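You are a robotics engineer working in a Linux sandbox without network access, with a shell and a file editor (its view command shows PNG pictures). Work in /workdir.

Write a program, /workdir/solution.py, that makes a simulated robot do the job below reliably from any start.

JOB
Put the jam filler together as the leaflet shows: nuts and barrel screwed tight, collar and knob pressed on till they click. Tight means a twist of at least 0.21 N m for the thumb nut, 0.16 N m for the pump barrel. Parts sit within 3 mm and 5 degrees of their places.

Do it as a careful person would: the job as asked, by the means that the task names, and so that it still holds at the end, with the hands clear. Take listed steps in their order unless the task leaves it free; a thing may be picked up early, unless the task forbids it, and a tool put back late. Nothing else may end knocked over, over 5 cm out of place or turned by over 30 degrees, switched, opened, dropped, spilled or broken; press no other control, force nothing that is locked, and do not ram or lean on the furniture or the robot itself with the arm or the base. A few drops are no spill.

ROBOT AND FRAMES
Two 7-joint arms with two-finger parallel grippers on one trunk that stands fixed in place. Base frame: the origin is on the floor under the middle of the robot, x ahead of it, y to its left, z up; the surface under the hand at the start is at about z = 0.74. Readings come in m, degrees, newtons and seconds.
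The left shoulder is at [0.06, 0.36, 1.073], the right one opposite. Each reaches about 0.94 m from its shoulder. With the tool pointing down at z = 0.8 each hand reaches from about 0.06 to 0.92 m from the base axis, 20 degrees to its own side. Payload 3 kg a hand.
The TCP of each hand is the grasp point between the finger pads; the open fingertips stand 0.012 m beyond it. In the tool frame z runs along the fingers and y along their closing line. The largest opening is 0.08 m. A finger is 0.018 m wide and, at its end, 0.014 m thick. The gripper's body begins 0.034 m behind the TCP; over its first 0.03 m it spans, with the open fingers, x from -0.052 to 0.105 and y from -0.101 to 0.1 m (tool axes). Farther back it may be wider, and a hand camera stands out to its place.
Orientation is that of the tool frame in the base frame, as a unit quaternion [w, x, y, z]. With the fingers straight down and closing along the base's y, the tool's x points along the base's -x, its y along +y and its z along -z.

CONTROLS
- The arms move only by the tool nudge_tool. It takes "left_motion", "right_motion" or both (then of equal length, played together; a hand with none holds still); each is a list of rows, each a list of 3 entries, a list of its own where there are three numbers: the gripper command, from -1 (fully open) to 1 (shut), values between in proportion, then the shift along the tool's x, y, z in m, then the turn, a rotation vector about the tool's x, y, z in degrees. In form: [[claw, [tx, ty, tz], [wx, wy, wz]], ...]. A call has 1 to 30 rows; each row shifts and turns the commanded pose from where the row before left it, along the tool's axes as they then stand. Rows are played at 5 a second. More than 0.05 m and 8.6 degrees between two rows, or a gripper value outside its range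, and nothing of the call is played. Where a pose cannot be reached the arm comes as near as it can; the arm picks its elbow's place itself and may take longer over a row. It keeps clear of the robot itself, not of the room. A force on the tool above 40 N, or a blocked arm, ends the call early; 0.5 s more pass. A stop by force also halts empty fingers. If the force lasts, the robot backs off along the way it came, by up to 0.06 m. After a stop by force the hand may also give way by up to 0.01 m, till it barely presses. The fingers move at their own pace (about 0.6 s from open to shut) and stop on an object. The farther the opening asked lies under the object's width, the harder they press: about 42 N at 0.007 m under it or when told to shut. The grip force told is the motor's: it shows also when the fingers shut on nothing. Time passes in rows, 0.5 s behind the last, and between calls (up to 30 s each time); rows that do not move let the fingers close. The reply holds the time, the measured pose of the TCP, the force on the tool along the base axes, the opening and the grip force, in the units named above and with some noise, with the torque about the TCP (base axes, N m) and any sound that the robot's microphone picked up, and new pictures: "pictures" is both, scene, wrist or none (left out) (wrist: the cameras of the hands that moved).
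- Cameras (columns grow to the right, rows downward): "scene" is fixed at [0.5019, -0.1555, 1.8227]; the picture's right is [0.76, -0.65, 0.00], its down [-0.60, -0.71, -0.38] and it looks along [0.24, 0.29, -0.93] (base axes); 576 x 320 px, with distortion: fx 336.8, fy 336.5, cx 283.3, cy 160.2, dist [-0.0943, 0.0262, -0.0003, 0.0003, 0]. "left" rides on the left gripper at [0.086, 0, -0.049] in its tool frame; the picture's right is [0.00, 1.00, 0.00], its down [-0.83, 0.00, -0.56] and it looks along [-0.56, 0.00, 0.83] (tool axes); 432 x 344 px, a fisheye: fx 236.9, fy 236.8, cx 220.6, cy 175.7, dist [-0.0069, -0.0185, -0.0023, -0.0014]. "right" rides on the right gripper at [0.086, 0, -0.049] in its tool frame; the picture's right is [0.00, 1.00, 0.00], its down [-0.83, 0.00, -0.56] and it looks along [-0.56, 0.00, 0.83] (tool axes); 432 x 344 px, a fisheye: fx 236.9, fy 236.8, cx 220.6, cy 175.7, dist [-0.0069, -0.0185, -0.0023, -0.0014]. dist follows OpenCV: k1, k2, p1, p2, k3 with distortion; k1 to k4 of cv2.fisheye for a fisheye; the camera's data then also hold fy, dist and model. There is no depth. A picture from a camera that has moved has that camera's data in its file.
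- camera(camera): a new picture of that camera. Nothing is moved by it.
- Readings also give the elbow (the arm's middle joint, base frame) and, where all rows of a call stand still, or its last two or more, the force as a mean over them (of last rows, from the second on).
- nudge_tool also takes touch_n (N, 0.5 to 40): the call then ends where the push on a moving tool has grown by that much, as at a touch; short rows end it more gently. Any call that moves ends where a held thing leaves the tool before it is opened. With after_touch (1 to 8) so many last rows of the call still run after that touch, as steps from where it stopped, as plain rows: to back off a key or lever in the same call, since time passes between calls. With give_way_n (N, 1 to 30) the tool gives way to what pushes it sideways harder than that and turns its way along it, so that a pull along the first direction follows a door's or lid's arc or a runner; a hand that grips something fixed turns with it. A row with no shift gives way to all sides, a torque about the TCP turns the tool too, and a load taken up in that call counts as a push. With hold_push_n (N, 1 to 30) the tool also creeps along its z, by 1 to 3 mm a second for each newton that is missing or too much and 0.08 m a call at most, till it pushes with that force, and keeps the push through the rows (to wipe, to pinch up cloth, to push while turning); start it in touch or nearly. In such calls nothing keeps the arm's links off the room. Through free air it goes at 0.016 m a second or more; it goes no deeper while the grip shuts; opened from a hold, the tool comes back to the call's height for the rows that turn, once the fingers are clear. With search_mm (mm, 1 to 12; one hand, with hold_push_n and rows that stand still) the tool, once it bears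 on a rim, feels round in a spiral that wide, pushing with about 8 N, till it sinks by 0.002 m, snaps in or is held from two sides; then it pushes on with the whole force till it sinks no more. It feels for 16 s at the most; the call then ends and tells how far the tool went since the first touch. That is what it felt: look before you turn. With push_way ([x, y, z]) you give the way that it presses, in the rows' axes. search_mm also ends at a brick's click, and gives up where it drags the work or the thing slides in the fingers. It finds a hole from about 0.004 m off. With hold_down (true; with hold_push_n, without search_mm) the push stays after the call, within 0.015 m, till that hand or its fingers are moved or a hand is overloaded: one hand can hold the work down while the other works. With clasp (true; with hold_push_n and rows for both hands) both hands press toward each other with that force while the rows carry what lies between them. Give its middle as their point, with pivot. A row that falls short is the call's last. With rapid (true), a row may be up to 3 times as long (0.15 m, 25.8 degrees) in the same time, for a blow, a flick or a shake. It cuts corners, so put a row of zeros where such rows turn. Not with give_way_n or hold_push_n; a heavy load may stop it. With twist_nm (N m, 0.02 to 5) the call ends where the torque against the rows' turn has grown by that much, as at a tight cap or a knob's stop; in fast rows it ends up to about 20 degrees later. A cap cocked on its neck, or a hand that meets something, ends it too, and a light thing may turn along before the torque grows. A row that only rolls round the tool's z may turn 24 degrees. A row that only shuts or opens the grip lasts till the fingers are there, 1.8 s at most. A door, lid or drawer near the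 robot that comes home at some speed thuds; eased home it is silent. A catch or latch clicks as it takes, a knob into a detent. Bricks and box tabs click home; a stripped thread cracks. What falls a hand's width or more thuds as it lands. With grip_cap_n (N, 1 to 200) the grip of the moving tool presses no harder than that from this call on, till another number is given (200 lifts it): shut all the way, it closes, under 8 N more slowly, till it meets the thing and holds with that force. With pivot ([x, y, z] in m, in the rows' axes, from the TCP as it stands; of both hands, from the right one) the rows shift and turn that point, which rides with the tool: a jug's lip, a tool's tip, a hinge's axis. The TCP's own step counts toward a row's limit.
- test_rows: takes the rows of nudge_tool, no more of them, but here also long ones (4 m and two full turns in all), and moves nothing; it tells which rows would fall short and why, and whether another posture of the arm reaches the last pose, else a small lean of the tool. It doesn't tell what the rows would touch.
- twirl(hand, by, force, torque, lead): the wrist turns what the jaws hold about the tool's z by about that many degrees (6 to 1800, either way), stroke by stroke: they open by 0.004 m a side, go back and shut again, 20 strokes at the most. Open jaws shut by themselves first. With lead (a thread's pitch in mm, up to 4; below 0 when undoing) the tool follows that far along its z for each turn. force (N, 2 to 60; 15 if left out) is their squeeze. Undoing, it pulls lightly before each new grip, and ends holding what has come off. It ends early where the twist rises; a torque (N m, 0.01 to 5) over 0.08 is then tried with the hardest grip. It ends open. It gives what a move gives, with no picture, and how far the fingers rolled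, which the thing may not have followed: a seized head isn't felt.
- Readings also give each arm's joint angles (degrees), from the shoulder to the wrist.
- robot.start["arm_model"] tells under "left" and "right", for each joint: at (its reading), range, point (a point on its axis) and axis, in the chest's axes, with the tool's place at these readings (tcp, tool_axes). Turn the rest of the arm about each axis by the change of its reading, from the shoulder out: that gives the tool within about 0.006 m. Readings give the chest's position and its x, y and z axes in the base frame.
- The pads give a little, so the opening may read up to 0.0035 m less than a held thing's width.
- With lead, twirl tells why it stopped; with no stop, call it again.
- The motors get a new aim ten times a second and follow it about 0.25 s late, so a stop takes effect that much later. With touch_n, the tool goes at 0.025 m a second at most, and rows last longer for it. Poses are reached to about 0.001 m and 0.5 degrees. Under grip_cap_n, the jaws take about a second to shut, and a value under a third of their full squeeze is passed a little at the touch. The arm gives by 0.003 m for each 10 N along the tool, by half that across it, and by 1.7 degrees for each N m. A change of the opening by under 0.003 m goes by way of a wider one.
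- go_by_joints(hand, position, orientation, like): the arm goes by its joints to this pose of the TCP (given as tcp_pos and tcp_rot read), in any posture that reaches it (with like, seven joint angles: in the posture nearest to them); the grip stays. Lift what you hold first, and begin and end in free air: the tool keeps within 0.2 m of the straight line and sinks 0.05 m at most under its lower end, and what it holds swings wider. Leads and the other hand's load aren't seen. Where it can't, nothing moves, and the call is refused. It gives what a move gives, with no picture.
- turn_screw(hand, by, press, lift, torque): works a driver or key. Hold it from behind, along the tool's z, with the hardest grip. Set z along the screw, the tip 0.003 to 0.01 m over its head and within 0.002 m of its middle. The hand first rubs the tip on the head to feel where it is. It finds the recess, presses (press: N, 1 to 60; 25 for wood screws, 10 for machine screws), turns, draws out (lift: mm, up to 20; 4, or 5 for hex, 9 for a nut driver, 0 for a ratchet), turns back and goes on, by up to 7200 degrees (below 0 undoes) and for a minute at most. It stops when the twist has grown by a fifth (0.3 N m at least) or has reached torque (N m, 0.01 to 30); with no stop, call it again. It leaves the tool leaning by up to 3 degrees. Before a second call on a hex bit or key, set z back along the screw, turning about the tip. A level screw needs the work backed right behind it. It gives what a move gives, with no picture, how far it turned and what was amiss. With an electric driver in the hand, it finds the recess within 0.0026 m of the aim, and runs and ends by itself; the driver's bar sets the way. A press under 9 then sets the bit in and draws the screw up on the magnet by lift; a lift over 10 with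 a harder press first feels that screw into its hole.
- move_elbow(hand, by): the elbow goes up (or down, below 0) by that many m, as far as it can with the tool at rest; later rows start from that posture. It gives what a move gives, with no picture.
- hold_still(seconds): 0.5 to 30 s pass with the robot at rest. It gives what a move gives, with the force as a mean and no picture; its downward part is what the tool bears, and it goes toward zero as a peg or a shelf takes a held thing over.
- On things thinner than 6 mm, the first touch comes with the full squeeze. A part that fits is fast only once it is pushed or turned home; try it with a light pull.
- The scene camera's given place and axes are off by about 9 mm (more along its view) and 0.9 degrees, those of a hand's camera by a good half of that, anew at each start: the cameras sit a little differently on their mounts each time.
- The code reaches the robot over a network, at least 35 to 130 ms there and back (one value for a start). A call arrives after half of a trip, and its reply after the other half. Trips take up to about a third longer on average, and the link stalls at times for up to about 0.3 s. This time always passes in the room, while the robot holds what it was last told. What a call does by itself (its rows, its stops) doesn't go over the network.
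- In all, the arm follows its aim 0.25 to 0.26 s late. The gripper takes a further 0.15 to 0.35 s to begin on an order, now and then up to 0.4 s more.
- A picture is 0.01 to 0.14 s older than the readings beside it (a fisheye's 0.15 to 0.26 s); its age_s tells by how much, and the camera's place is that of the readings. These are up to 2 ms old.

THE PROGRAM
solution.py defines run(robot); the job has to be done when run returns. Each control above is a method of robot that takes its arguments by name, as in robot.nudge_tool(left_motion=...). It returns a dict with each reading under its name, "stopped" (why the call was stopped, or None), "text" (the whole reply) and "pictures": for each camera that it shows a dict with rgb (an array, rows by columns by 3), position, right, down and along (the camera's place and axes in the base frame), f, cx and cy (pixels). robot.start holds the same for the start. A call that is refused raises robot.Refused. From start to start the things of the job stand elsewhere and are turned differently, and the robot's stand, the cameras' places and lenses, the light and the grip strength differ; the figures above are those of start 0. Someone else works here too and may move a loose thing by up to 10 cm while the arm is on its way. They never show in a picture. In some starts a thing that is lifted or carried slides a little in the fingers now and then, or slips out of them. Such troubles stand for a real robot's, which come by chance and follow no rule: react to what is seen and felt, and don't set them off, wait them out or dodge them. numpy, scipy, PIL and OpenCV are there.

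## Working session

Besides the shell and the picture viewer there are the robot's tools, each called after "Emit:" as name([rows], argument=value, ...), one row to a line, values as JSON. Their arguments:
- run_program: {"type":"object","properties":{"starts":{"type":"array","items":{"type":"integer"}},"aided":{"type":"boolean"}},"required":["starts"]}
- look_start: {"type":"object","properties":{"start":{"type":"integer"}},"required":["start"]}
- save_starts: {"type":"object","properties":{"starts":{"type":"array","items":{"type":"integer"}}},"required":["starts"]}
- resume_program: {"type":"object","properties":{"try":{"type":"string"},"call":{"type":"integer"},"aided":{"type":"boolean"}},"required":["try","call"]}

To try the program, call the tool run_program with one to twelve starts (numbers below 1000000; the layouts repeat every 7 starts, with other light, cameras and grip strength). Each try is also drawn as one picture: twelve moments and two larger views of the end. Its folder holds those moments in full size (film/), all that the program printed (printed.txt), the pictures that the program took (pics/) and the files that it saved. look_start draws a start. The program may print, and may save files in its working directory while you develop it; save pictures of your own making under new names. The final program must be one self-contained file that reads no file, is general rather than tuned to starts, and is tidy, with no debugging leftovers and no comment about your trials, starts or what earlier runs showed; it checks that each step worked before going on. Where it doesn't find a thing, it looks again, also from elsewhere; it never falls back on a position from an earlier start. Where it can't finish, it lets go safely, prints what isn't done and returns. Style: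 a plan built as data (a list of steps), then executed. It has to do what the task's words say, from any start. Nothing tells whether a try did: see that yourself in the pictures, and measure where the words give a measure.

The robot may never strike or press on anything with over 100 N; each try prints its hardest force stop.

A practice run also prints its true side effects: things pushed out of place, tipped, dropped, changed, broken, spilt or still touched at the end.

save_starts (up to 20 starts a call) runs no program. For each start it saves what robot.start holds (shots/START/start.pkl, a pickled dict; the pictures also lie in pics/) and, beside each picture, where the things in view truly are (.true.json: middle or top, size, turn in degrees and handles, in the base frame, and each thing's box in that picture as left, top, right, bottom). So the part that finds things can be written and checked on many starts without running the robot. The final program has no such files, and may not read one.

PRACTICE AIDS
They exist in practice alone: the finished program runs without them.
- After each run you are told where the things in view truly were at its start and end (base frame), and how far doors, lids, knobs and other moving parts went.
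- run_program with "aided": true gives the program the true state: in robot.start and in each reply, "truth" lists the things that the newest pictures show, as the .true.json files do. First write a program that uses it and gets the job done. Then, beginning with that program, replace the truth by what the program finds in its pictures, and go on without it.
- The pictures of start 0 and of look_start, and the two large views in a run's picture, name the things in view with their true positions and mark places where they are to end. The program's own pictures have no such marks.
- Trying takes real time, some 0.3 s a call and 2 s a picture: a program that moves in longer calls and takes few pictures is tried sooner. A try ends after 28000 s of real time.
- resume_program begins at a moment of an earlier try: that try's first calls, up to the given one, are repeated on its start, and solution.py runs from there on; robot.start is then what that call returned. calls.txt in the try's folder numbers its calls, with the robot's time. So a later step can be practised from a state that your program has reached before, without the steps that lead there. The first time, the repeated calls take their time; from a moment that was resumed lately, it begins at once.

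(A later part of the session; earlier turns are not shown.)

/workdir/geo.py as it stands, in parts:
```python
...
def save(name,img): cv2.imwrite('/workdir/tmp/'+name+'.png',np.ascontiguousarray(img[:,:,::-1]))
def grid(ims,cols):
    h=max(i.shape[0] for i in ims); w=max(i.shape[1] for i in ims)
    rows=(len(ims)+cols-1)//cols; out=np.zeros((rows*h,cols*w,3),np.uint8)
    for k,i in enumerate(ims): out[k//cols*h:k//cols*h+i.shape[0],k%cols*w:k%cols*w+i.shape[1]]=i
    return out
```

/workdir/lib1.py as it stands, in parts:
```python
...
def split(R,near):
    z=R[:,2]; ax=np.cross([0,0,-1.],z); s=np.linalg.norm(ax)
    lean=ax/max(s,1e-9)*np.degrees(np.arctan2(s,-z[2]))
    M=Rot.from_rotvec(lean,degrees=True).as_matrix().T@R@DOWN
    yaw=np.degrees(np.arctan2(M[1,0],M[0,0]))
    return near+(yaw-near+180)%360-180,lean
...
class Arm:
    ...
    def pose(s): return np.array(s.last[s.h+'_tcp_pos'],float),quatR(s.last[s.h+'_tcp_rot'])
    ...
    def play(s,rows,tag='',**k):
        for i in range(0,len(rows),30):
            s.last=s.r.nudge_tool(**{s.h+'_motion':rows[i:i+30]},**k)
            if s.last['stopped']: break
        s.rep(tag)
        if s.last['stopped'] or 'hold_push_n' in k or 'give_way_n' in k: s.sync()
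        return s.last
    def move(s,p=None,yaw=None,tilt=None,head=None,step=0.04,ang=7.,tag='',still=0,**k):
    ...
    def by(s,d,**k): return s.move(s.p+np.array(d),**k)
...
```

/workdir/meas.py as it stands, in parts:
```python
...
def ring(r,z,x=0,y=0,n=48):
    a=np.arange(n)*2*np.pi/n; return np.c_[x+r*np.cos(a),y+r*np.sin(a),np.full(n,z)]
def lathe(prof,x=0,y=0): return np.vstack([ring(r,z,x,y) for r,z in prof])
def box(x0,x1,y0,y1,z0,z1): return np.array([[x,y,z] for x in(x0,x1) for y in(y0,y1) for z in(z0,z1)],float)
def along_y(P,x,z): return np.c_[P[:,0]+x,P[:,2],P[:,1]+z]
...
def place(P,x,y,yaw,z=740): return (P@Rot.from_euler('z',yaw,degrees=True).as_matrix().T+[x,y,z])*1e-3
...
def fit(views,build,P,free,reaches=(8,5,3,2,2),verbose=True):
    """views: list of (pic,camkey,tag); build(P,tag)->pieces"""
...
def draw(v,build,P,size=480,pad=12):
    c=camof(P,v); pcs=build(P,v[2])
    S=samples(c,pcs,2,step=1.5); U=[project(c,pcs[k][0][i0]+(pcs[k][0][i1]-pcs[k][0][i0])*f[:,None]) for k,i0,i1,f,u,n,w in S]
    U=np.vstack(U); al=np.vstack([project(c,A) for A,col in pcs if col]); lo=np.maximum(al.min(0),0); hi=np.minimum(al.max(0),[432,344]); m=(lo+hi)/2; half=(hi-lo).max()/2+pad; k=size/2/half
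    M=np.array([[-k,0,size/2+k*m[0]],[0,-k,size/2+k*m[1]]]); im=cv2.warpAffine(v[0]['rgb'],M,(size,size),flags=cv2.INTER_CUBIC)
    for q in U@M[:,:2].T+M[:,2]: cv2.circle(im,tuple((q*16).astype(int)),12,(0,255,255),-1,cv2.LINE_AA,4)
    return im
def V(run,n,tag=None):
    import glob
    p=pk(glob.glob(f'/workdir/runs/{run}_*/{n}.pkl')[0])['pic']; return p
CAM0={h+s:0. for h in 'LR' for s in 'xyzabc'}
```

View /workdir/tmp/a.png

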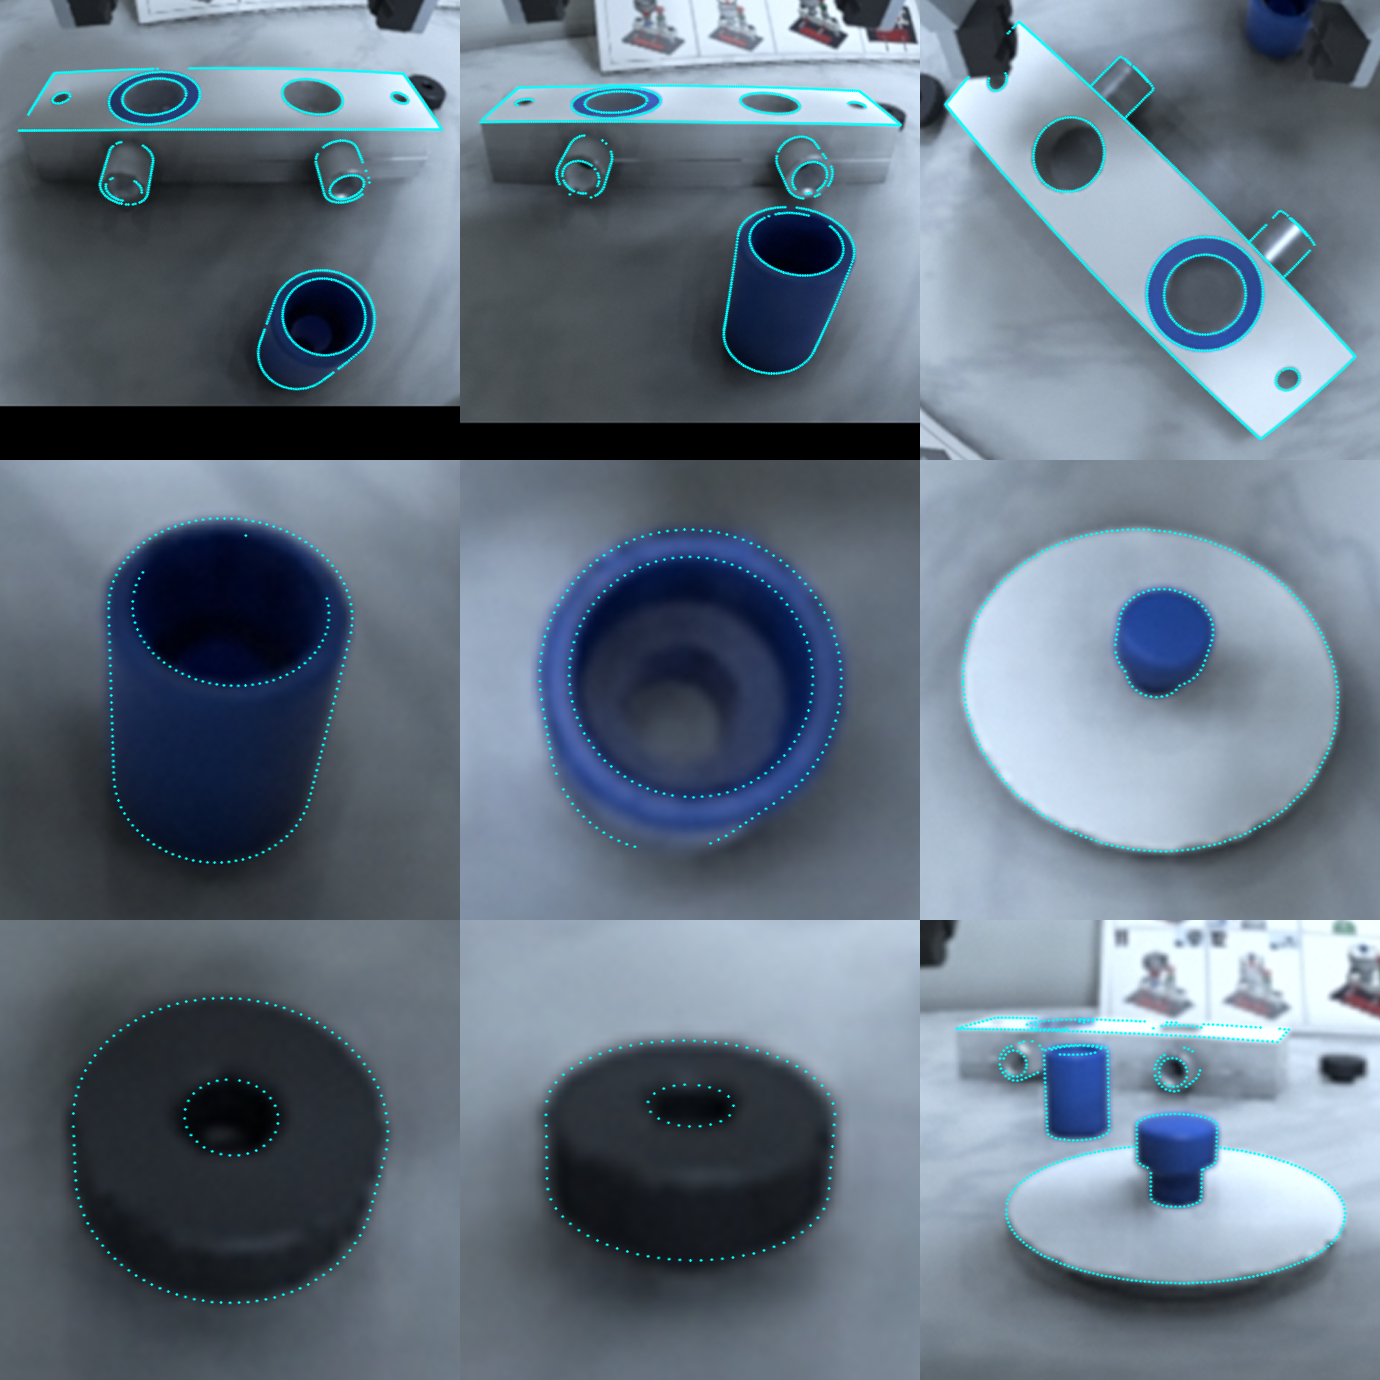

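```bash
cd /workdir; cat > m4.py <<'EOF'
from meas import *
def onb(P,A,u,v,z=0): return place(A+[u,v,z],P['x'],P['y'],P['yaw'])
def board(P):
    pcs=[(onb(P,box(-125,125,-95,95,0,6),0,0),'yellow')]
    for n in '12':
        f=lambda prof: onb(P,along_y(lathe(prof),0,P['nz']),P['nu'+n],P['nv'+n])
        pcs+=[(f([(P['sr'],P['s0']),(P['sr'],P['s1'])]),'red'),(f([(P['pr'],P['s1']),(P['pr'],46)]),'any'),(f([(P['tr'],P['s0']),(P['tr'],-36),(2.5,-46)]),'any')]
    f=lambda prof: onb(P,lathe(prof),P['bu'],P['bv'],6)
    pcs+=[(f([(P['b0'],0),(P['b0'],P['bz0'])]),'any'),(f([(P['b1'],P['bz0']),(P['b1'],P['bz1'])]),'any'),(f([(P['b2'],P['bz1']),(P['b2'],P['bh'])]),'any'),(f([(P['bi'],P['bh']+.1)]),'dark')]
    f=lambda prof: onb(P,lathe(prof),P['pu'],P['pv'],6)
    pcs+=[(f([(P['cr'],0),(P['cr'],P['ch'])]),'any'),(f([(P['hr'],P['ch']),(P['hr'],P['hh'])]),'any'),(f([(P['rr'],P['hh']),(P['rr'],P['rh'])]),'any')]
    f=lambda prof: onb(P,lathe(prof),P['hu'],P['hv'],6)
    pcs+=[(f([(P['h0'],0),(P['h0'],P['hz0'])]),'any'),(f([(P['h0'],P['hz0']),(P['h1'],P['hz1']),(P['h1'],P['hz2'])]),'any'),(f([(P['hi'],P['hz2']+.1)]),'dark')]
    a=np.linspace(-1.5,1.5,15); pcs+=[(onb(P,lathe([(9*np.cos(t),9*np.sin(t)) for t in a]),P['au'],P['av'],P['az']),'any')]
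    return pcs
def collar(P):
    pcs=[(lathe([(P['gr'],0),(P['gr'],P['gh'])]),'green'),(ring(P['gi'],P['gh']+.1),'dark')]
    return [(place(A,P['gx'],P['gy'],0),c) for A,c in pcs]
def knob(P):
    r=P['kr']; pcs=[(lathe([(r-2,P['k0']),(r,P['k0']+2),(r,P['k1']),(r-3,P['k1']+2),(10,P['k2']-1),(3,P['k2'])]),'red'),(lathe([(P['ks'],0),(P['ks'],P['k0'])]),'red')]
    return [(place(A,P['kx'],P['ky'],0),c) for A,c in pcs]
def build(P,tag): return sum([globals()[t](P) for t in tag.split()],[])
views=[(V('004',n),'R',t) for n,t in[('noz_a','board'),('noz_b','board'),('barrel_a','board'),('barrel_b','board'),('hop_a','board'),('hop_b','board knob'),('ball_a','board'),('collar_a','collar'),('collar_b','collar'),('knob_a','knob'),('knob_b','knob')]]
P=dict(CAM0,x=799,y=-126,yaw=-87,nz=21.5,nu1=-85,nu2=-15,nv1=-48,nv2=-48,sr=9.5,s0=6,s1=30,pr=7,tr=4,bu=-25,bv=55,b0=14,b1=17.5,b2=14,bz0=22,bz1=42,bh=75,bi=10.5,pu=-90,pv=55,cr=13,ch=12,hr=10,hh=20,rr=4,rh=112,hu=70,hv=40,h0=17,hz0=20,h1=48,hz1=55,hz2=100,hi=45,au=75,av=-55,az=19,gx=586,gy=6,gr=18.5,gh=16,gi=5,kx=640,ky=-87,kr=19,k0=16,k1=26,k2=31,ks=9)
C=['Rx','Ry','Rz','Ra','Rb','Rc']
P=fit(views,build,P,C[:3],(14,10,8,6))
P=fit(views,build,P,C+'x y yaw gx gy kx ky'.split(),(6,5,4))
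P=fit(views,build,P,[k for k in P if k[0]!='L'],(5,4,4,3,3,2,2))
save('a',grid([draw(v,build,P,520,pad=-10 if v[2].startswith('board') else 10) for v in views[:6]+views[8:]],3))
json.dump(P,open('tmp/P4.json','w'))
EOF
time python3 m4.py
```

```text
n 6342 med 0.891 Rx=-2.71(0.01) Ry=-2.18(0.01) Rz=3.47(0.01)
n 6204 med 0.652 Rx=-2.85(0.03) Ry=-2.85(0.02) Rz=3.14(0.02) Ra=-0.16(0.01) Rb=0.12(0.01) Rc=0.07(0.00) x=798.39(0.01) y=-125.44(0.01) yaw=-87.43(0.01) gx=585.62(0.03) gy=6.01(0.02) kx=639.38(0.03) ky=-87.13(0.03)
n 6024 med 0.328 Rx=-2.43(0.03) Ry=-2.52(0.03) Rz=3.41(0.02) Ra=-0.15(0.01) Rb=0.07(0.01) Rc=0.04(0.00) x=799.01(0.02) y=-125.35(0.02) yaw=-87.38(0.01) nz=22.59(0.02) nu1=-85.43(0.03) nu2=-15.27(0.03) nv1=-49.51(0.06) nv2=-49.70(0.06) sr=9.03(0.02) s0=8.31(0.10) s1=28.46(0.06) pr=5.77(0.02) tr=3.46(0.01) bu=-25.03(0.03) bv=54.47(0.04) b0=13.79(0.04) b1=17.87(0.03) b2=13.91(0.02) bz0=27.06(0.12) bz1=43.44(0.09) bh=75.24(0.04) bi=11.18(0.04) pu=-90.40(0.03) pv=54.59(0.03) cr=13.74(0.04) ch=14.35(0.16) hr=9.64(0.09) hh=24.04(0.11) rr=3.94(0.02) rh=111.00(0.13) hu=70.18(0.03) hv=39.07(0.03) h0=17.74(0.05) hz0=21.93(0.10) h1=48.05(0.02) hz1=58.54(0.06) hz2=100.41(0.02) hi=44.78(0.02) au=74.88(0.06) av=-57.05(0.06) az=18.60(0.07) gx=586.17(0.05) gy=6.33(0.03) gr=18.43(0.03) gh=15.89(0.05) gi=5.68(0.05) kx=639.34(0.07) ky=-86.90(0.03) kr=18.44(0.04) k0=15.45(0.08) k1=27.35(0.10) k2=29.91(6.00) ks=8.24(0.09)
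real	0m52.084s
user	1m4.064s
sys	0m0.850s
```

View /workdir/tmp/a.png

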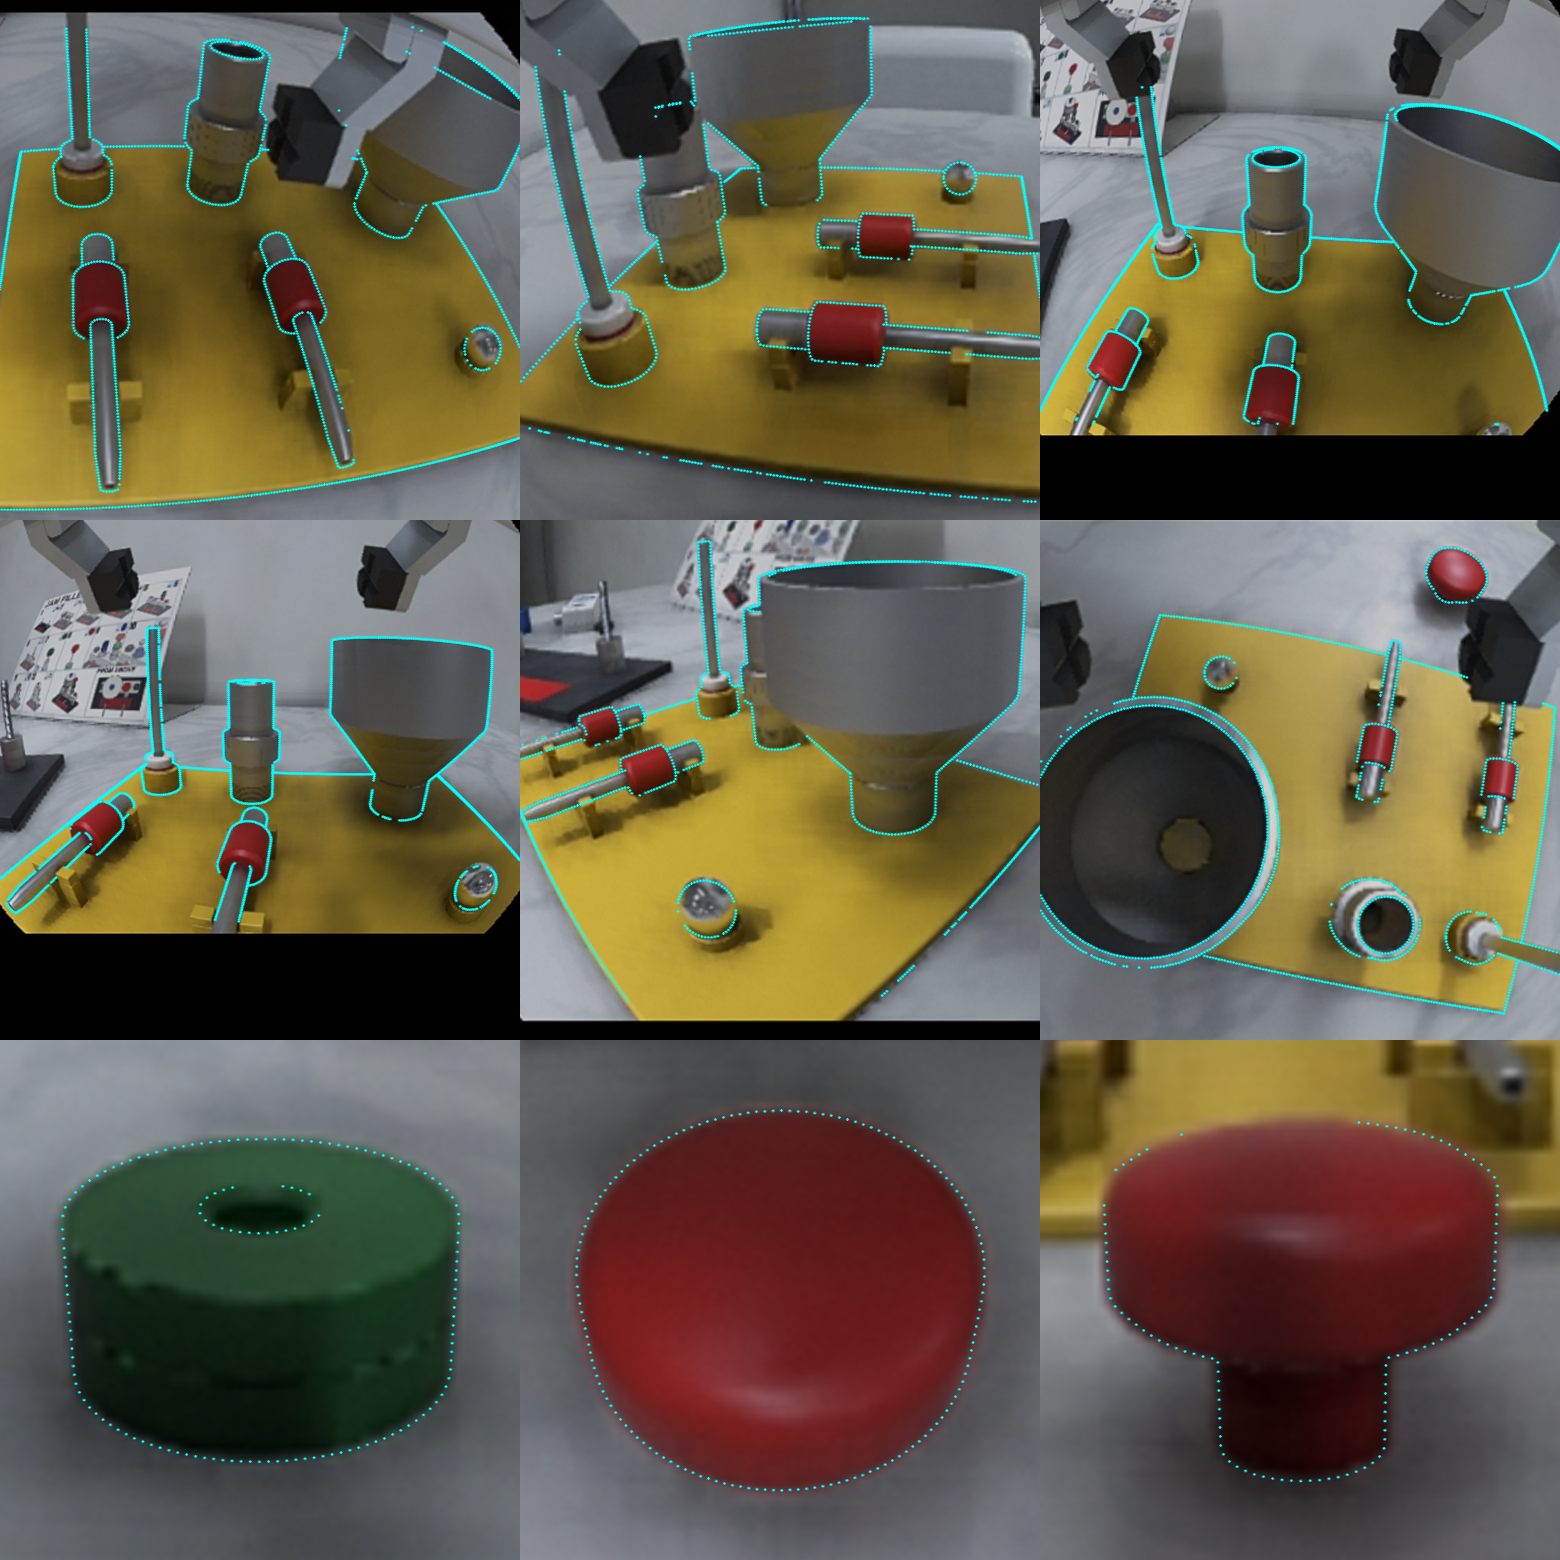

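```bash
cd /workdir
cat > t5.py <<'EOF'
def run(robot):
    rng=np.random.default_rng(0)
    L=Arm(robot,'left'); L.rep=lambda tag='':None
    def err(): 
        q,S=L.pose(); return (q-tgt)*1e3
    Z=[-1,[0,0,0],[0,0,0]]
    for mode in ['zero','corr','half','dither']:
        for k in range(3):
            tgt=np.array([0.66,0.15,0.92])+rng.uniform(-1,1,3)*[0.08,0.1,0.03]
            L.move(tgt,0,[0,0,25][k]); out=[err().round(1)]
            for i in range(5):
                if mode=='zero': L.play([Z,Z])
                if mode=='corr': L.by(-err()*1e-3)
                if mode=='half': L.by(-err()*0.5e-3)
                if mode=='dither':
                    L.play([[-1,[0.0005,0,0],[0,0,0]],[-1,[-0.0005,0,0],[0,0,0]]])
                out.append(err().round(1))
            print(mode,*out,'cmd',((L.p-tgt)*1e3).round(1))
    for step in [0.004,0.002,0.008]:
      for gain in [0,0.6]:
        tgt=np.array([0.66,0.15,0.95])+rng.uniform(-1,1,3)*[0.08,0.1,0.01]
        L.move(tgt,0,0)
        for i in range(3): L.by(-err()*0.5e-3)
        out=[err().round(1)]
        for i in range(7):
            e=err(); tgt=tgt-[0,0,step]; L.by(-e*gain*1e-3*[1,1,0]-[0,0,step],step=0.002); out.append(err().round(1))
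        print('down',step,gain,*out)
EOF
cat lib1.py t5.py > solution.py
```

```text
(no output)
```

Emit:
run_program(starts=[4,1])

```text
start 4: the program ran to its end; ended at 146 s after 138 calls; force stops 0; side effects: none; picture: runs/007_start4/film.png
truly, at the start (base frame, m): filler base middle [0.77, 0.162, 0.784], turned -68.0 degrees; pump block middle [0.844, 0.432, 0.756], turned -96.0 degrees; jam nozzle middle [0.78, -0.081, 0.762], turned -87.0 degrees; jam nozzle middle [0.783, -0.151, 0.762], turned -87.0 degrees; valve cage middle [0.766, 0.481, 0.758], turned -81.0 degrees; valve ball middle [0.78, -0.241, 0.759], turned -87.0 degrees; jam hopper middle [0.875, -0.232, 0.796], turned -87.0 degrees; hopper lid middle [0.672, 0.455, 0.757], turned -98.0 degrees; piston middle [0.882, -0.071, 0.802], turned -87.0 degrees; thumb nut middle [0.752, 0.335, 0.747], turned -84.0 degrees; thumb nut middle [0.642, 0.338, 0.747], turned -87.0 degrees; pump barrel middle [0.885, -0.136, 0.783], turned -87.0 degrees; barrel collar middle [0.658, -0.038, 0.748], turned -110.0 degrees; pump knob middle [0.648, -0.114, 0.755], turned -119.0 degrees; draining board middle [0.832, -0.164, 0.752], turned -87.0 degrees
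truly, at the end (base frame, m): filler base middle [0.77, 0.162, 0.784], turned -68.0 degrees; pump block middle [0.844, 0.432, 0.756], turned -96.0 degrees; jam nozzle middle [0.78, -0.081, 0.762], turned -87.0 degrees; jam nozzle middle [0.783, -0.151, 0.762], turned -87.0 degrees; valve cage middle [0.766, 0.481, 0.758], turned -81.0 degrees; valve ball middle [0.78, -0.241, 0.759], turned -87.0 degrees; jam hopper middle [0.875, -0.232, 0.796], turned -87.0 degrees; hopper lid middle [0.672, 0.455, 0.757], turned -98.0 degrees; piston middle [0.882, -0.071, 0.802], turned -87.0 degrees; thumb nut middle [0.752, 0.335, 0.747], turned -84.0 degrees; thumb nut middle [0.642, 0.338, 0.747], turned -87.0 degrees; pump barrel middle [0.885, -0.136, 0.783], turned -87.0 degrees; barrel collar middle [0.658, -0.038, 0.748], turned -110.0 degrees; pump knob middle [0.648, -0.114, 0.755], turned -119.0 degrees; jam filler leaflet middle [1.031, 0.37, 0.873], turned -94.0 degrees; draining board middle [0.832, -0.164, 0.752], turned -87.0 degrees
zero [-0.8 -0.4 -0.1] [-0.3 -0.3 -0.3] [-0.3 -0.3 -0.2] [-0.3 -0.3 -0.2] [-0.3 -0.3 -0.2] [-0.3 -0.3 -0.2] cmd [0. 0. 0.]
zero [-0.4  0.5 -1.2] [-0.5  0.4 -1. ] [-0.5  0.4 -1. ] [-0.5  0.4 -1. ] [-0.5  0.4 -1. ] [-0.5  0.4 -1. ] cmd [0. 0. 0.]
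zero [-0.8  0.5  0.7] [-1.   1.  -0.5] [-1.   1.  -0.5] [-1.   1.  -0.5] [-1.   1.  -0.5] [-1.   1.  -0.5] cmd [0. 0. 0.]
corr [-0.8  1.1 -0.5] [ 0.5 -0.7 -1. ] [0.5 0.8 1.4] [-0.5 -0.2 -1. ] [ 0.5 -0.9 -0.1] [-0.2 -0.2  0.2] cmd [-0.1 -0.2  1. ]
corr [-0.2  2.3 -1.2] [-0.9 -1.   0.9] [ 0.5 -0.  -0.1] [ 0.6 -0.   0. ] [ 0.  -0.6  0. ] [-0.7 -0.3  1.2] cmd [-0.1 -0.6  0.3]
corr [-0.9  0.4  1.4] [ 0.7 -0.3 -1.1] [ 1.2  0.3 -0.1] [-1.1  0.5 -0.1] [-0.1 -0.  -0.2] [-0.1  0.1 -0.2] cmd [ 0.2 -0.7  0. ]
half [-0.8  2.2  0.1] [-0.8  0.4 -0.5] [ 0.1  0.1 -0.4] [-0.3 -1.   0.8] [ 0.2  0.1 -0.4] [-0.5 -1.  -0.2] cmd [ 0.7 -0.8  0.2]
half [-1.4  0.6  0.3] [-0.8 -0.5  0.3] [-0.4  0.7 -0.5] [ 0.6 -0.3  0.4] [ 0.7 -0.2  0.4] [-0.3  0.4 -1. ] cmd [ 0.6 -0.1 -0.4]
half [-0.3 -0.3 -0.2] [-0.3 -0.1  0.6] [0.3 1.  0.8] [-0.4 -0.2 -0.4] [-0.3 -0.1 -0.3] [ 0.   0.6 -0.3] cmd [ 0.4 -0.1 -0.2]
dither [ 0.5  2.  -0.7] [-0.4  2.1  0.3] [ 0.1  1.5 -0.4] [-0.3  1.  -0.2] [ 0.6  0.5 -0.3] [ 0.6  0.5 -0.4] cmd [0. 0. 0.]
dither [-0.1  2.6  0.5] [-0.3  1.8 -0.1] [-0.4  1.7 -0.1] [0.  0.2 0.2] [0.  0.3 0.4] [0.  0.3 0.3] cmd [0. 0. 0.]
dither [ 0.2  1.7 -0.5] [-0.3  0.5 -0.2] [-0.3  0.5  0.3] [-0.2  0.4  0.5] [-0.2  0.4  0.5] [-0.2  0.5  0.1] cmd [0. 0. 0.]
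down 0.004 0 [-0.1 -0.2 -0.6] [-0.  -0.5 -0.1] [-0.  -0.2 -0.8] [ 0.2 -0.2 -0.6] [-0.   0.2 -0.8] [ 0.1 -0.4 -0.1] [ 0.2 -0.4  0.1] [ 0.2 -0.5  0.6]
down 0.004 0.6 [ 0.4 -0.3 -0.7] [ 0.1 -0.   0.1] [ 0.2 -0.   0.2] [-0. -0.  1.] [0.1 0.3 1. ] [-0.3  0.5  1.1] [-0.5 -0.2  1.3] [-0.2  0.5  1.5]
down 0.002 0 [ 0.5  0.2 -0.2] [ 0.2  0.5 -0.2] [ 0.   0.5 -0.2] [0.3 0.4 0.7] [-0.7  0.9 -0.4] [ 0.4  0.7 -0.1] [-0.5  0.6  0.4] [-0.5  0.9 -0.2]
down 0.002 0.6 [-0.4  0.3 -0.7] [ 0.4  0.3 -0.7] [-0.1 -0.6 -0.7] [-0.1 -0.7  0.2] [-0.4  1.   0.2] [ 0.4  0.3 -0.6] [-0.1 -0.7  0.3] [-0.4  0.7  0. ]
down 0.008 0 [-0.4 -0.2  0.1] [-0.4  0.1  0.7] [-0.6 -0.6  1.7] [-0.2 -0.2  0.6] [-0.7 -0.6  0.6] [-1.3  0.2  0.7] [-0.9  0.3  1.5] [-0.9 -1.1  0.5]
down 0.008 0.6 [0.6 0.1 0. ] [-0.5  1.2 -0.5] [ 0.8  0.  -0.3] [ 0.3  0.4 -0.7] [-0.2 -0.3 -0.2] [ 0.4  0.  -1.2] [-0.8  0.3 -0.5] [ 0.5  0.3 -1.2]

start 1: the program ran to its end; ended at 144 s after 138 calls; force stops 0; side effects: none; picture: runs/007_start1/film.png
truly, at the start (base frame, m): filler base middle [0.757, 0.166, 0.784], turned -62.0 degrees; pump block middle [0.87, 0.479, 0.756], turned -108.0 degrees; jam nozzle middle [0.747, -0.043, 0.762], turned -87.0 degrees; jam nozzle middle [0.75, -0.113, 0.762], turned -87.0 degrees; valve cage middle [0.775, 0.49, 0.758], turned -79.0 degrees; valve ball middle [0.747, -0.203, 0.759], turned -87.0 degrees; jam hopper middle [0.842, -0.194, 0.796], turned -87.0 degrees; hopper lid middle [0.672, 0.452, 0.757], turned -77.0 degrees; piston middle [0.85, -0.033, 0.802], turned -87.0 degrees; thumb nut middle [0.7, 0.338, 0.747], turned -94.0 degrees; thumb nut middle [0.877, 0.343, 0.747], turned -88.0 degrees; pump barrel middle [0.853, -0.098, 0.783], turned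 -87.0 degrees; barrel collar middle [0.586, 0.006, 0.748], turned -89.0 degrees; pump knob middle [0.64, -0.087, 0.755], turned -95.0 degrees
truly, at the end (base frame, m): filler base middle [0.757, 0.166, 0.784], turned -62.0 degrees; pump block middle [0.87, 0.479, 0.756], turned -108.0 degrees; jam nozzle middle [0.747, -0.043, 0.762], turned -87.0 degrees; jam nozzle middle [0.75, -0.113, 0.762], turned -87.0 degrees; valve cage middle [0.775, 0.49, 0.758], turned -79.0 degrees; valve ball middle [0.747, -0.203, 0.759], turned -87.0 degrees; jam hopper middle [0.842, -0.194, 0.796], turned -87.0 degrees; hopper lid middle [0.672, 0.452, 0.757], turned -77.0 degrees; piston middle [0.85, -0.033, 0.802], turned -87.0 degrees; thumb nut middle [0.7, 0.338, 0.747], turned -94.0 degrees; thumb nut middle [0.877, 0.343, 0.747], turned -88.0 degrees; pump barrel middle [0.853, -0.098, 0.783], turned -87.0 degrees; barrel collar middle [0.586, 0.006, 0.748], turned -89.0 degrees; pump knob middle [0.64, -0.087, 0.755], turned -95.0 degrees; draining board middle [0.799, -0.126, 0.752], turned -87.0 degrees
zero [0.7 0.5 1.1] [0.5 0.7 0.9] [0.5 0.7 0.8] [0.4 0.7 0.8] [0.4 0.7 0.8] [0.4 0.7 0.8] cmd [0. 0. 0.]
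zero [-1.1 -1.  -0.7] [-1.3 -1.1 -0.4] [-1.2 -1.1 -0.4] [-1.2 -1.1 -0.4] [-1.2 -1.1 -0.4] [-1.2 -1.1 -0.4] cmd [0. 0. 0.]
zero [-0.5  1.4  0.8] [-0.7  1.   0.5] [-0.6  1.   0.6] [-0.6  1.   0.6] [-0.6  1.   0.6] [-0.6  1.   0.6] cmd [0. 0. 0.]
corr [0.7 0.9 0.3] [-0.3 -0.4  0.1] [-0.2 -0.3  0. ] [ 0.7  0.  -0.2] [-0.9 -0.3 -0.3] [-0.  -0.1  0. ] cmd [ 0.1 -0.  -0.1]
corr [0.  2.1 2.1] [-0.3 -0.5 -0.3] [-0.4 -0.5 -0.3] [-0.3 -0.5 -0.3] [-0.3 -0.5 -0.3] [-0.2  0.7 -0.2] cmd [ 1.2 -0.  -1. ]
corr [ 0.6 -0.   3.4] [ 0.4 -0.  -1.8] [-0.5 -0.3 -0.5] [ 0.2  1.  -0.3] [ 0.2 -0.1  0.8] [-0.3 -0.4 -0.6] cmd [-0.9 -0.4 -1.7]
half [-1.4 -1.2 -2.2] [-0.3  0.5  0.1] [ 0.4 -0.2  0.3] [ 0.3 -0.   1.5] [0.3 0.2 0.3] [-0.7 -0.2  0.4] cmd [ 0.2  0.4 -0. ]
half [-0.3 -1.1  0.9] [-0.4 -0.3 -0.2] [ 0.4 -0.4  0.1] [ 0.1 -0.6  0.3] [ 0.   0.7 -0. ] [ 0.   0.6 -0. ] cmd [ 0.1  0.9 -0.5]
half [ 1.8 -2.   1.9] [1.5 0.1 0.2] [-0.7  0.8 -0. ] [-0.6 -0.2  0.1] [-0.6 -0.1 -0.9] [-0.7 -0.3  0.1] cmd [-0.8  0.8 -0.6]
dither [ 1.1 -1.9  1.2] [-0.  -0.3 -0. ] [-0.1 -0.4 -0. ] [-1.2 -0.4 -0. ] [-0.   0.8  0.3] [-0.1  0.8  0.2] cmd [0. 0. 0.]
dither [ 0.3  0.1 -2. ] [ 0.2 -0.4 -0.7] [ 0.2 -0.3 -0.8] [-0.1 -0.5  0.3] [-0.4 -0.3 -0.1] [-0.4 -0.3 -0.1] cmd [0. 0. 0.]
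dither [-0.6 -0.9  0.3] [-0.7 -0.1  0.6] [-0.7 -0.1  0.5] [-0.6  1.1  0.5] [-0.7  0.  -0.6] [-0.6  0.1 -0.6] cmd [0. 0. 0.]
down 0.004 0 [ 0.4 -0.5  0.3] [1.3 0.9 1.1] [ 0.6 -0.1  0.1] [1.  0.8 0.5] [1.  0.8 1.6] [ 2.3 -0.4  1.2] [ 1.4 -0.6  1. ] [ 1.5 -0.7  1.6]
down 0.004 0.6 [ 0.9 -0.2 -0.4] [ 1.3 -1.6 -0.1] [-0.3 -0.4 -1. ] [-0.4  0.7 -0.1] [-0.2 -0.9  0.1] [ 0.5  0.1 -0.4] [-0.6  0.1 -0.9] [ 0.3  0.2 -0.3]
down 0.002 0 [ 0.2 -0.6  1.3] [ 0.1 -0.5  1.3] [ 1.2 -0.4  1.3] [-0.1 -0.3  1.1] [ 0.  -0.5  0.9] [-0.7 -0.8  0.9] [ 0.2 -0.8  0.6] [ 0.2 -1.   0.3]
down 0.002 0.6 [0.2 0.8 0. ] [-1.5  0.5  0.8] [-0.   0.7  0.9] [0.1 0.8 1.9] [ 0.3 -0.4  1.4] [0.3 0.7 1.2] [0.4 0.5 1.4] [0.4 0.4 2.2]
down 0.008 0 [0.5 0.7 0.3] [ 0.5  1.4 -0.6] [1.1 1.3 0.1] [ 2.   0.9 -0.4] [1.1 0.8 0.5] [ 0.7  0.4 -0.2] [-0.   0.3 -1.1] [1.2 0.6 0.2]
down 0.008 0.6 [0.2 0.  0.4] [-0.4 -0.3 -0.3] [-1.1 -1.3  0.3] [-0.1 -0.2  0.4] [0.  0.8 0.7] [-0.3 -0.1  0.4] [-0.7 -0.4  0. ] [-0.9 -0.5  0.7]
```

```bash
cd /workdir; ls runs; cat runs/007_start4/printed.txt | tr -s ' '
```

```text
002_start1
003_start6
004_start1
005_start1
006_start0
007_start1
007_start4
zero [-0.8 -0.4 -0.1] [-0.3 -0.3 -0.3] [-0.3 -0.3 -0.2] [-0.3 -0.3 -0.2] [-0.3 -0.3 -0.2] [-0.3 -0.3 -0.2] cmd [0. 0. 0.]
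zero [-0.4 0.5 -1.2] [-0.5 0.4 -1. ] [-0.5 0.4 -1. ] [-0.5 0.4 -1. ] [-0.5 0.4 -1. ] [-0.5 0.4 -1. ] cmd [0. 0. 0.]
zero [-0.8 0.5 0.7] [-1. 1. -0.5] [-1. 1. -0.5] [-1. 1. -0.5] [-1. 1. -0.5] [-1. 1. -0.5] cmd [0. 0. 0.]
corr [-0.8 1.1 -0.5] [ 0.5 -0.7 -1. ] [0.5 0.8 1.4] [-0.5 -0.2 -1. ] [ 0.5 -0.9 -0.1] [-0.2 -0.2 0.2] cmd [-0.1 -0.2 1. ]
corr [-0.2 2.3 -1.2] [-0.9 -1. 0.9] [ 0.5 -0. -0.1] [ 0.6 -0. 0. ] [ 0. -0.6 0. ] [-0.7 -0.3 1.2] cmd [-0.1 -0.6 0.3]
corr [-0.9 0.4 1.4] [ 0.7 -0.3 -1.1] [ 1.2 0.3 -0.1] [-1.1 0.5 -0.1] [-0.1 -0. -0.2] [-0.1 0.1 -0.2] cmd [ 0.2 -0.7 0. ]
half [-0.8 2.2 0.1] [-0.8 0.4 -0.5] [ 0.1 0.1 -0.4] [-0.3 -1. 0.8] [ 0.2 0.1 -0.4] [-0.5 -1. -0.2] cmd [ 0.7 -0.8 0.2]
half [-1.4 0.6 0.3] [-0.8 -0.5 0.3] [-0.4 0.7 -0.5] [ 0.6 -0.3 0.4] [ 0.7 -0.2 0.4] [-0.3 0.4 -1. ] cmd [ 0.6 -0.1 -0.4]
half [-0.3 -0.3 -0.2] [-0.3 -0.1 0.6] [0.3 1. 0.8] [-0.4 -0.2 -0.4] [-0.3 -0.1 -0.3] [ 0. 0.6 -0.3] cmd [ 0.4 -0.1 -0.2]
dither [ 0.5 2. -0.7] [-0.4 2.1 0.3] [ 0.1 1.5 -0.4] [-0.3 1. -0.2] [ 0.6 0.5 -0.3] [ 0.6 0.5 -0.4] cmd [0. 0. 0.]
dither [-0.1 2.6 0.5] [-0.3 1.8 -0.1] [-0.4 1.7 -0.1] [0. 0.2 0.2] [0. 0.3 0.4] [0. 0.3 0.3] cmd [0. 0. 0.]
dither [ 0.2 1.7 -0.5] [-0.3 0.5 -0.2] [-0.3 0.5 0.3] [-0.2 0.4 0.5] [-0.2 0.4 0.5] [-0.2 0.5 0.1] cmd [0. 0. 0.]
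down 0.004 0 [-0.1 -0.2 -0.6] [-0. -0.5 -0.1] [-0. -0.2 -0.8] [ 0.2 -0.2 -0.6] [-0. 0.2 -0.8] [ 0.1 -0.4 -0.1] [ 0.2 -0.4 0.1] [ 0.2 -0.5 0.6]
down 0.004 0.6 [ 0.4 -0.3 -0.7] [ 0.1 -0. 0.1] [ 0.2 -0. 0.2] [-0. -0. 1.] [0.1 0.3 1. ] [-0.3 0.5 1.1] [-0.5 -0.2 1.3] [-0.2 0.5 1.5]
down 0.002 0 [ 0.5 0.2 -0.2] [ 0.2 0.5 -0.2] [ 0. 0.5 -0.2] [0.3 0.4 0.7] [-0.7 0.9 -0.4] [ 0.4 0.7 -0.1] [-0.5 0.6 0.4] [-0.5 0.9 -0.2]
down 0.002 0.6 [-0.4 0.3 -0.7] [ 0.4 0.3 -0.7] [-0.1 -0.6 -0.7] [-0.1 -0.7 0.2] [-0.4 1. 0.2] [ 0.4 0.3 -0.6] [-0.1 -0.7 0.3] [-0.4 0.7 0. ]
down 0.008 0 [-0.4 -0.2 0.1] [-0.4 0.1 0.7] [-0.6 -0.6 1.7] [-0.2 -0.2 0.6] [-0.7 -0.6 0.6] [-1.3 0.2 0.7] [-0.9 0.3 1.5] [-0.9 -1.1 0.5]
down 0.008 0.6 [0.6 0.1 0. ] [-0.5 1.2 -0.5] [ 0.8 0. -0.3] [ 0.3 0.4 -0.7] [-0.2 -0.3 -0.2] [ 0.4 0. -1.2] [-0.8 0.3 -0.5] [ 0.5 0.3 -1.2]
```

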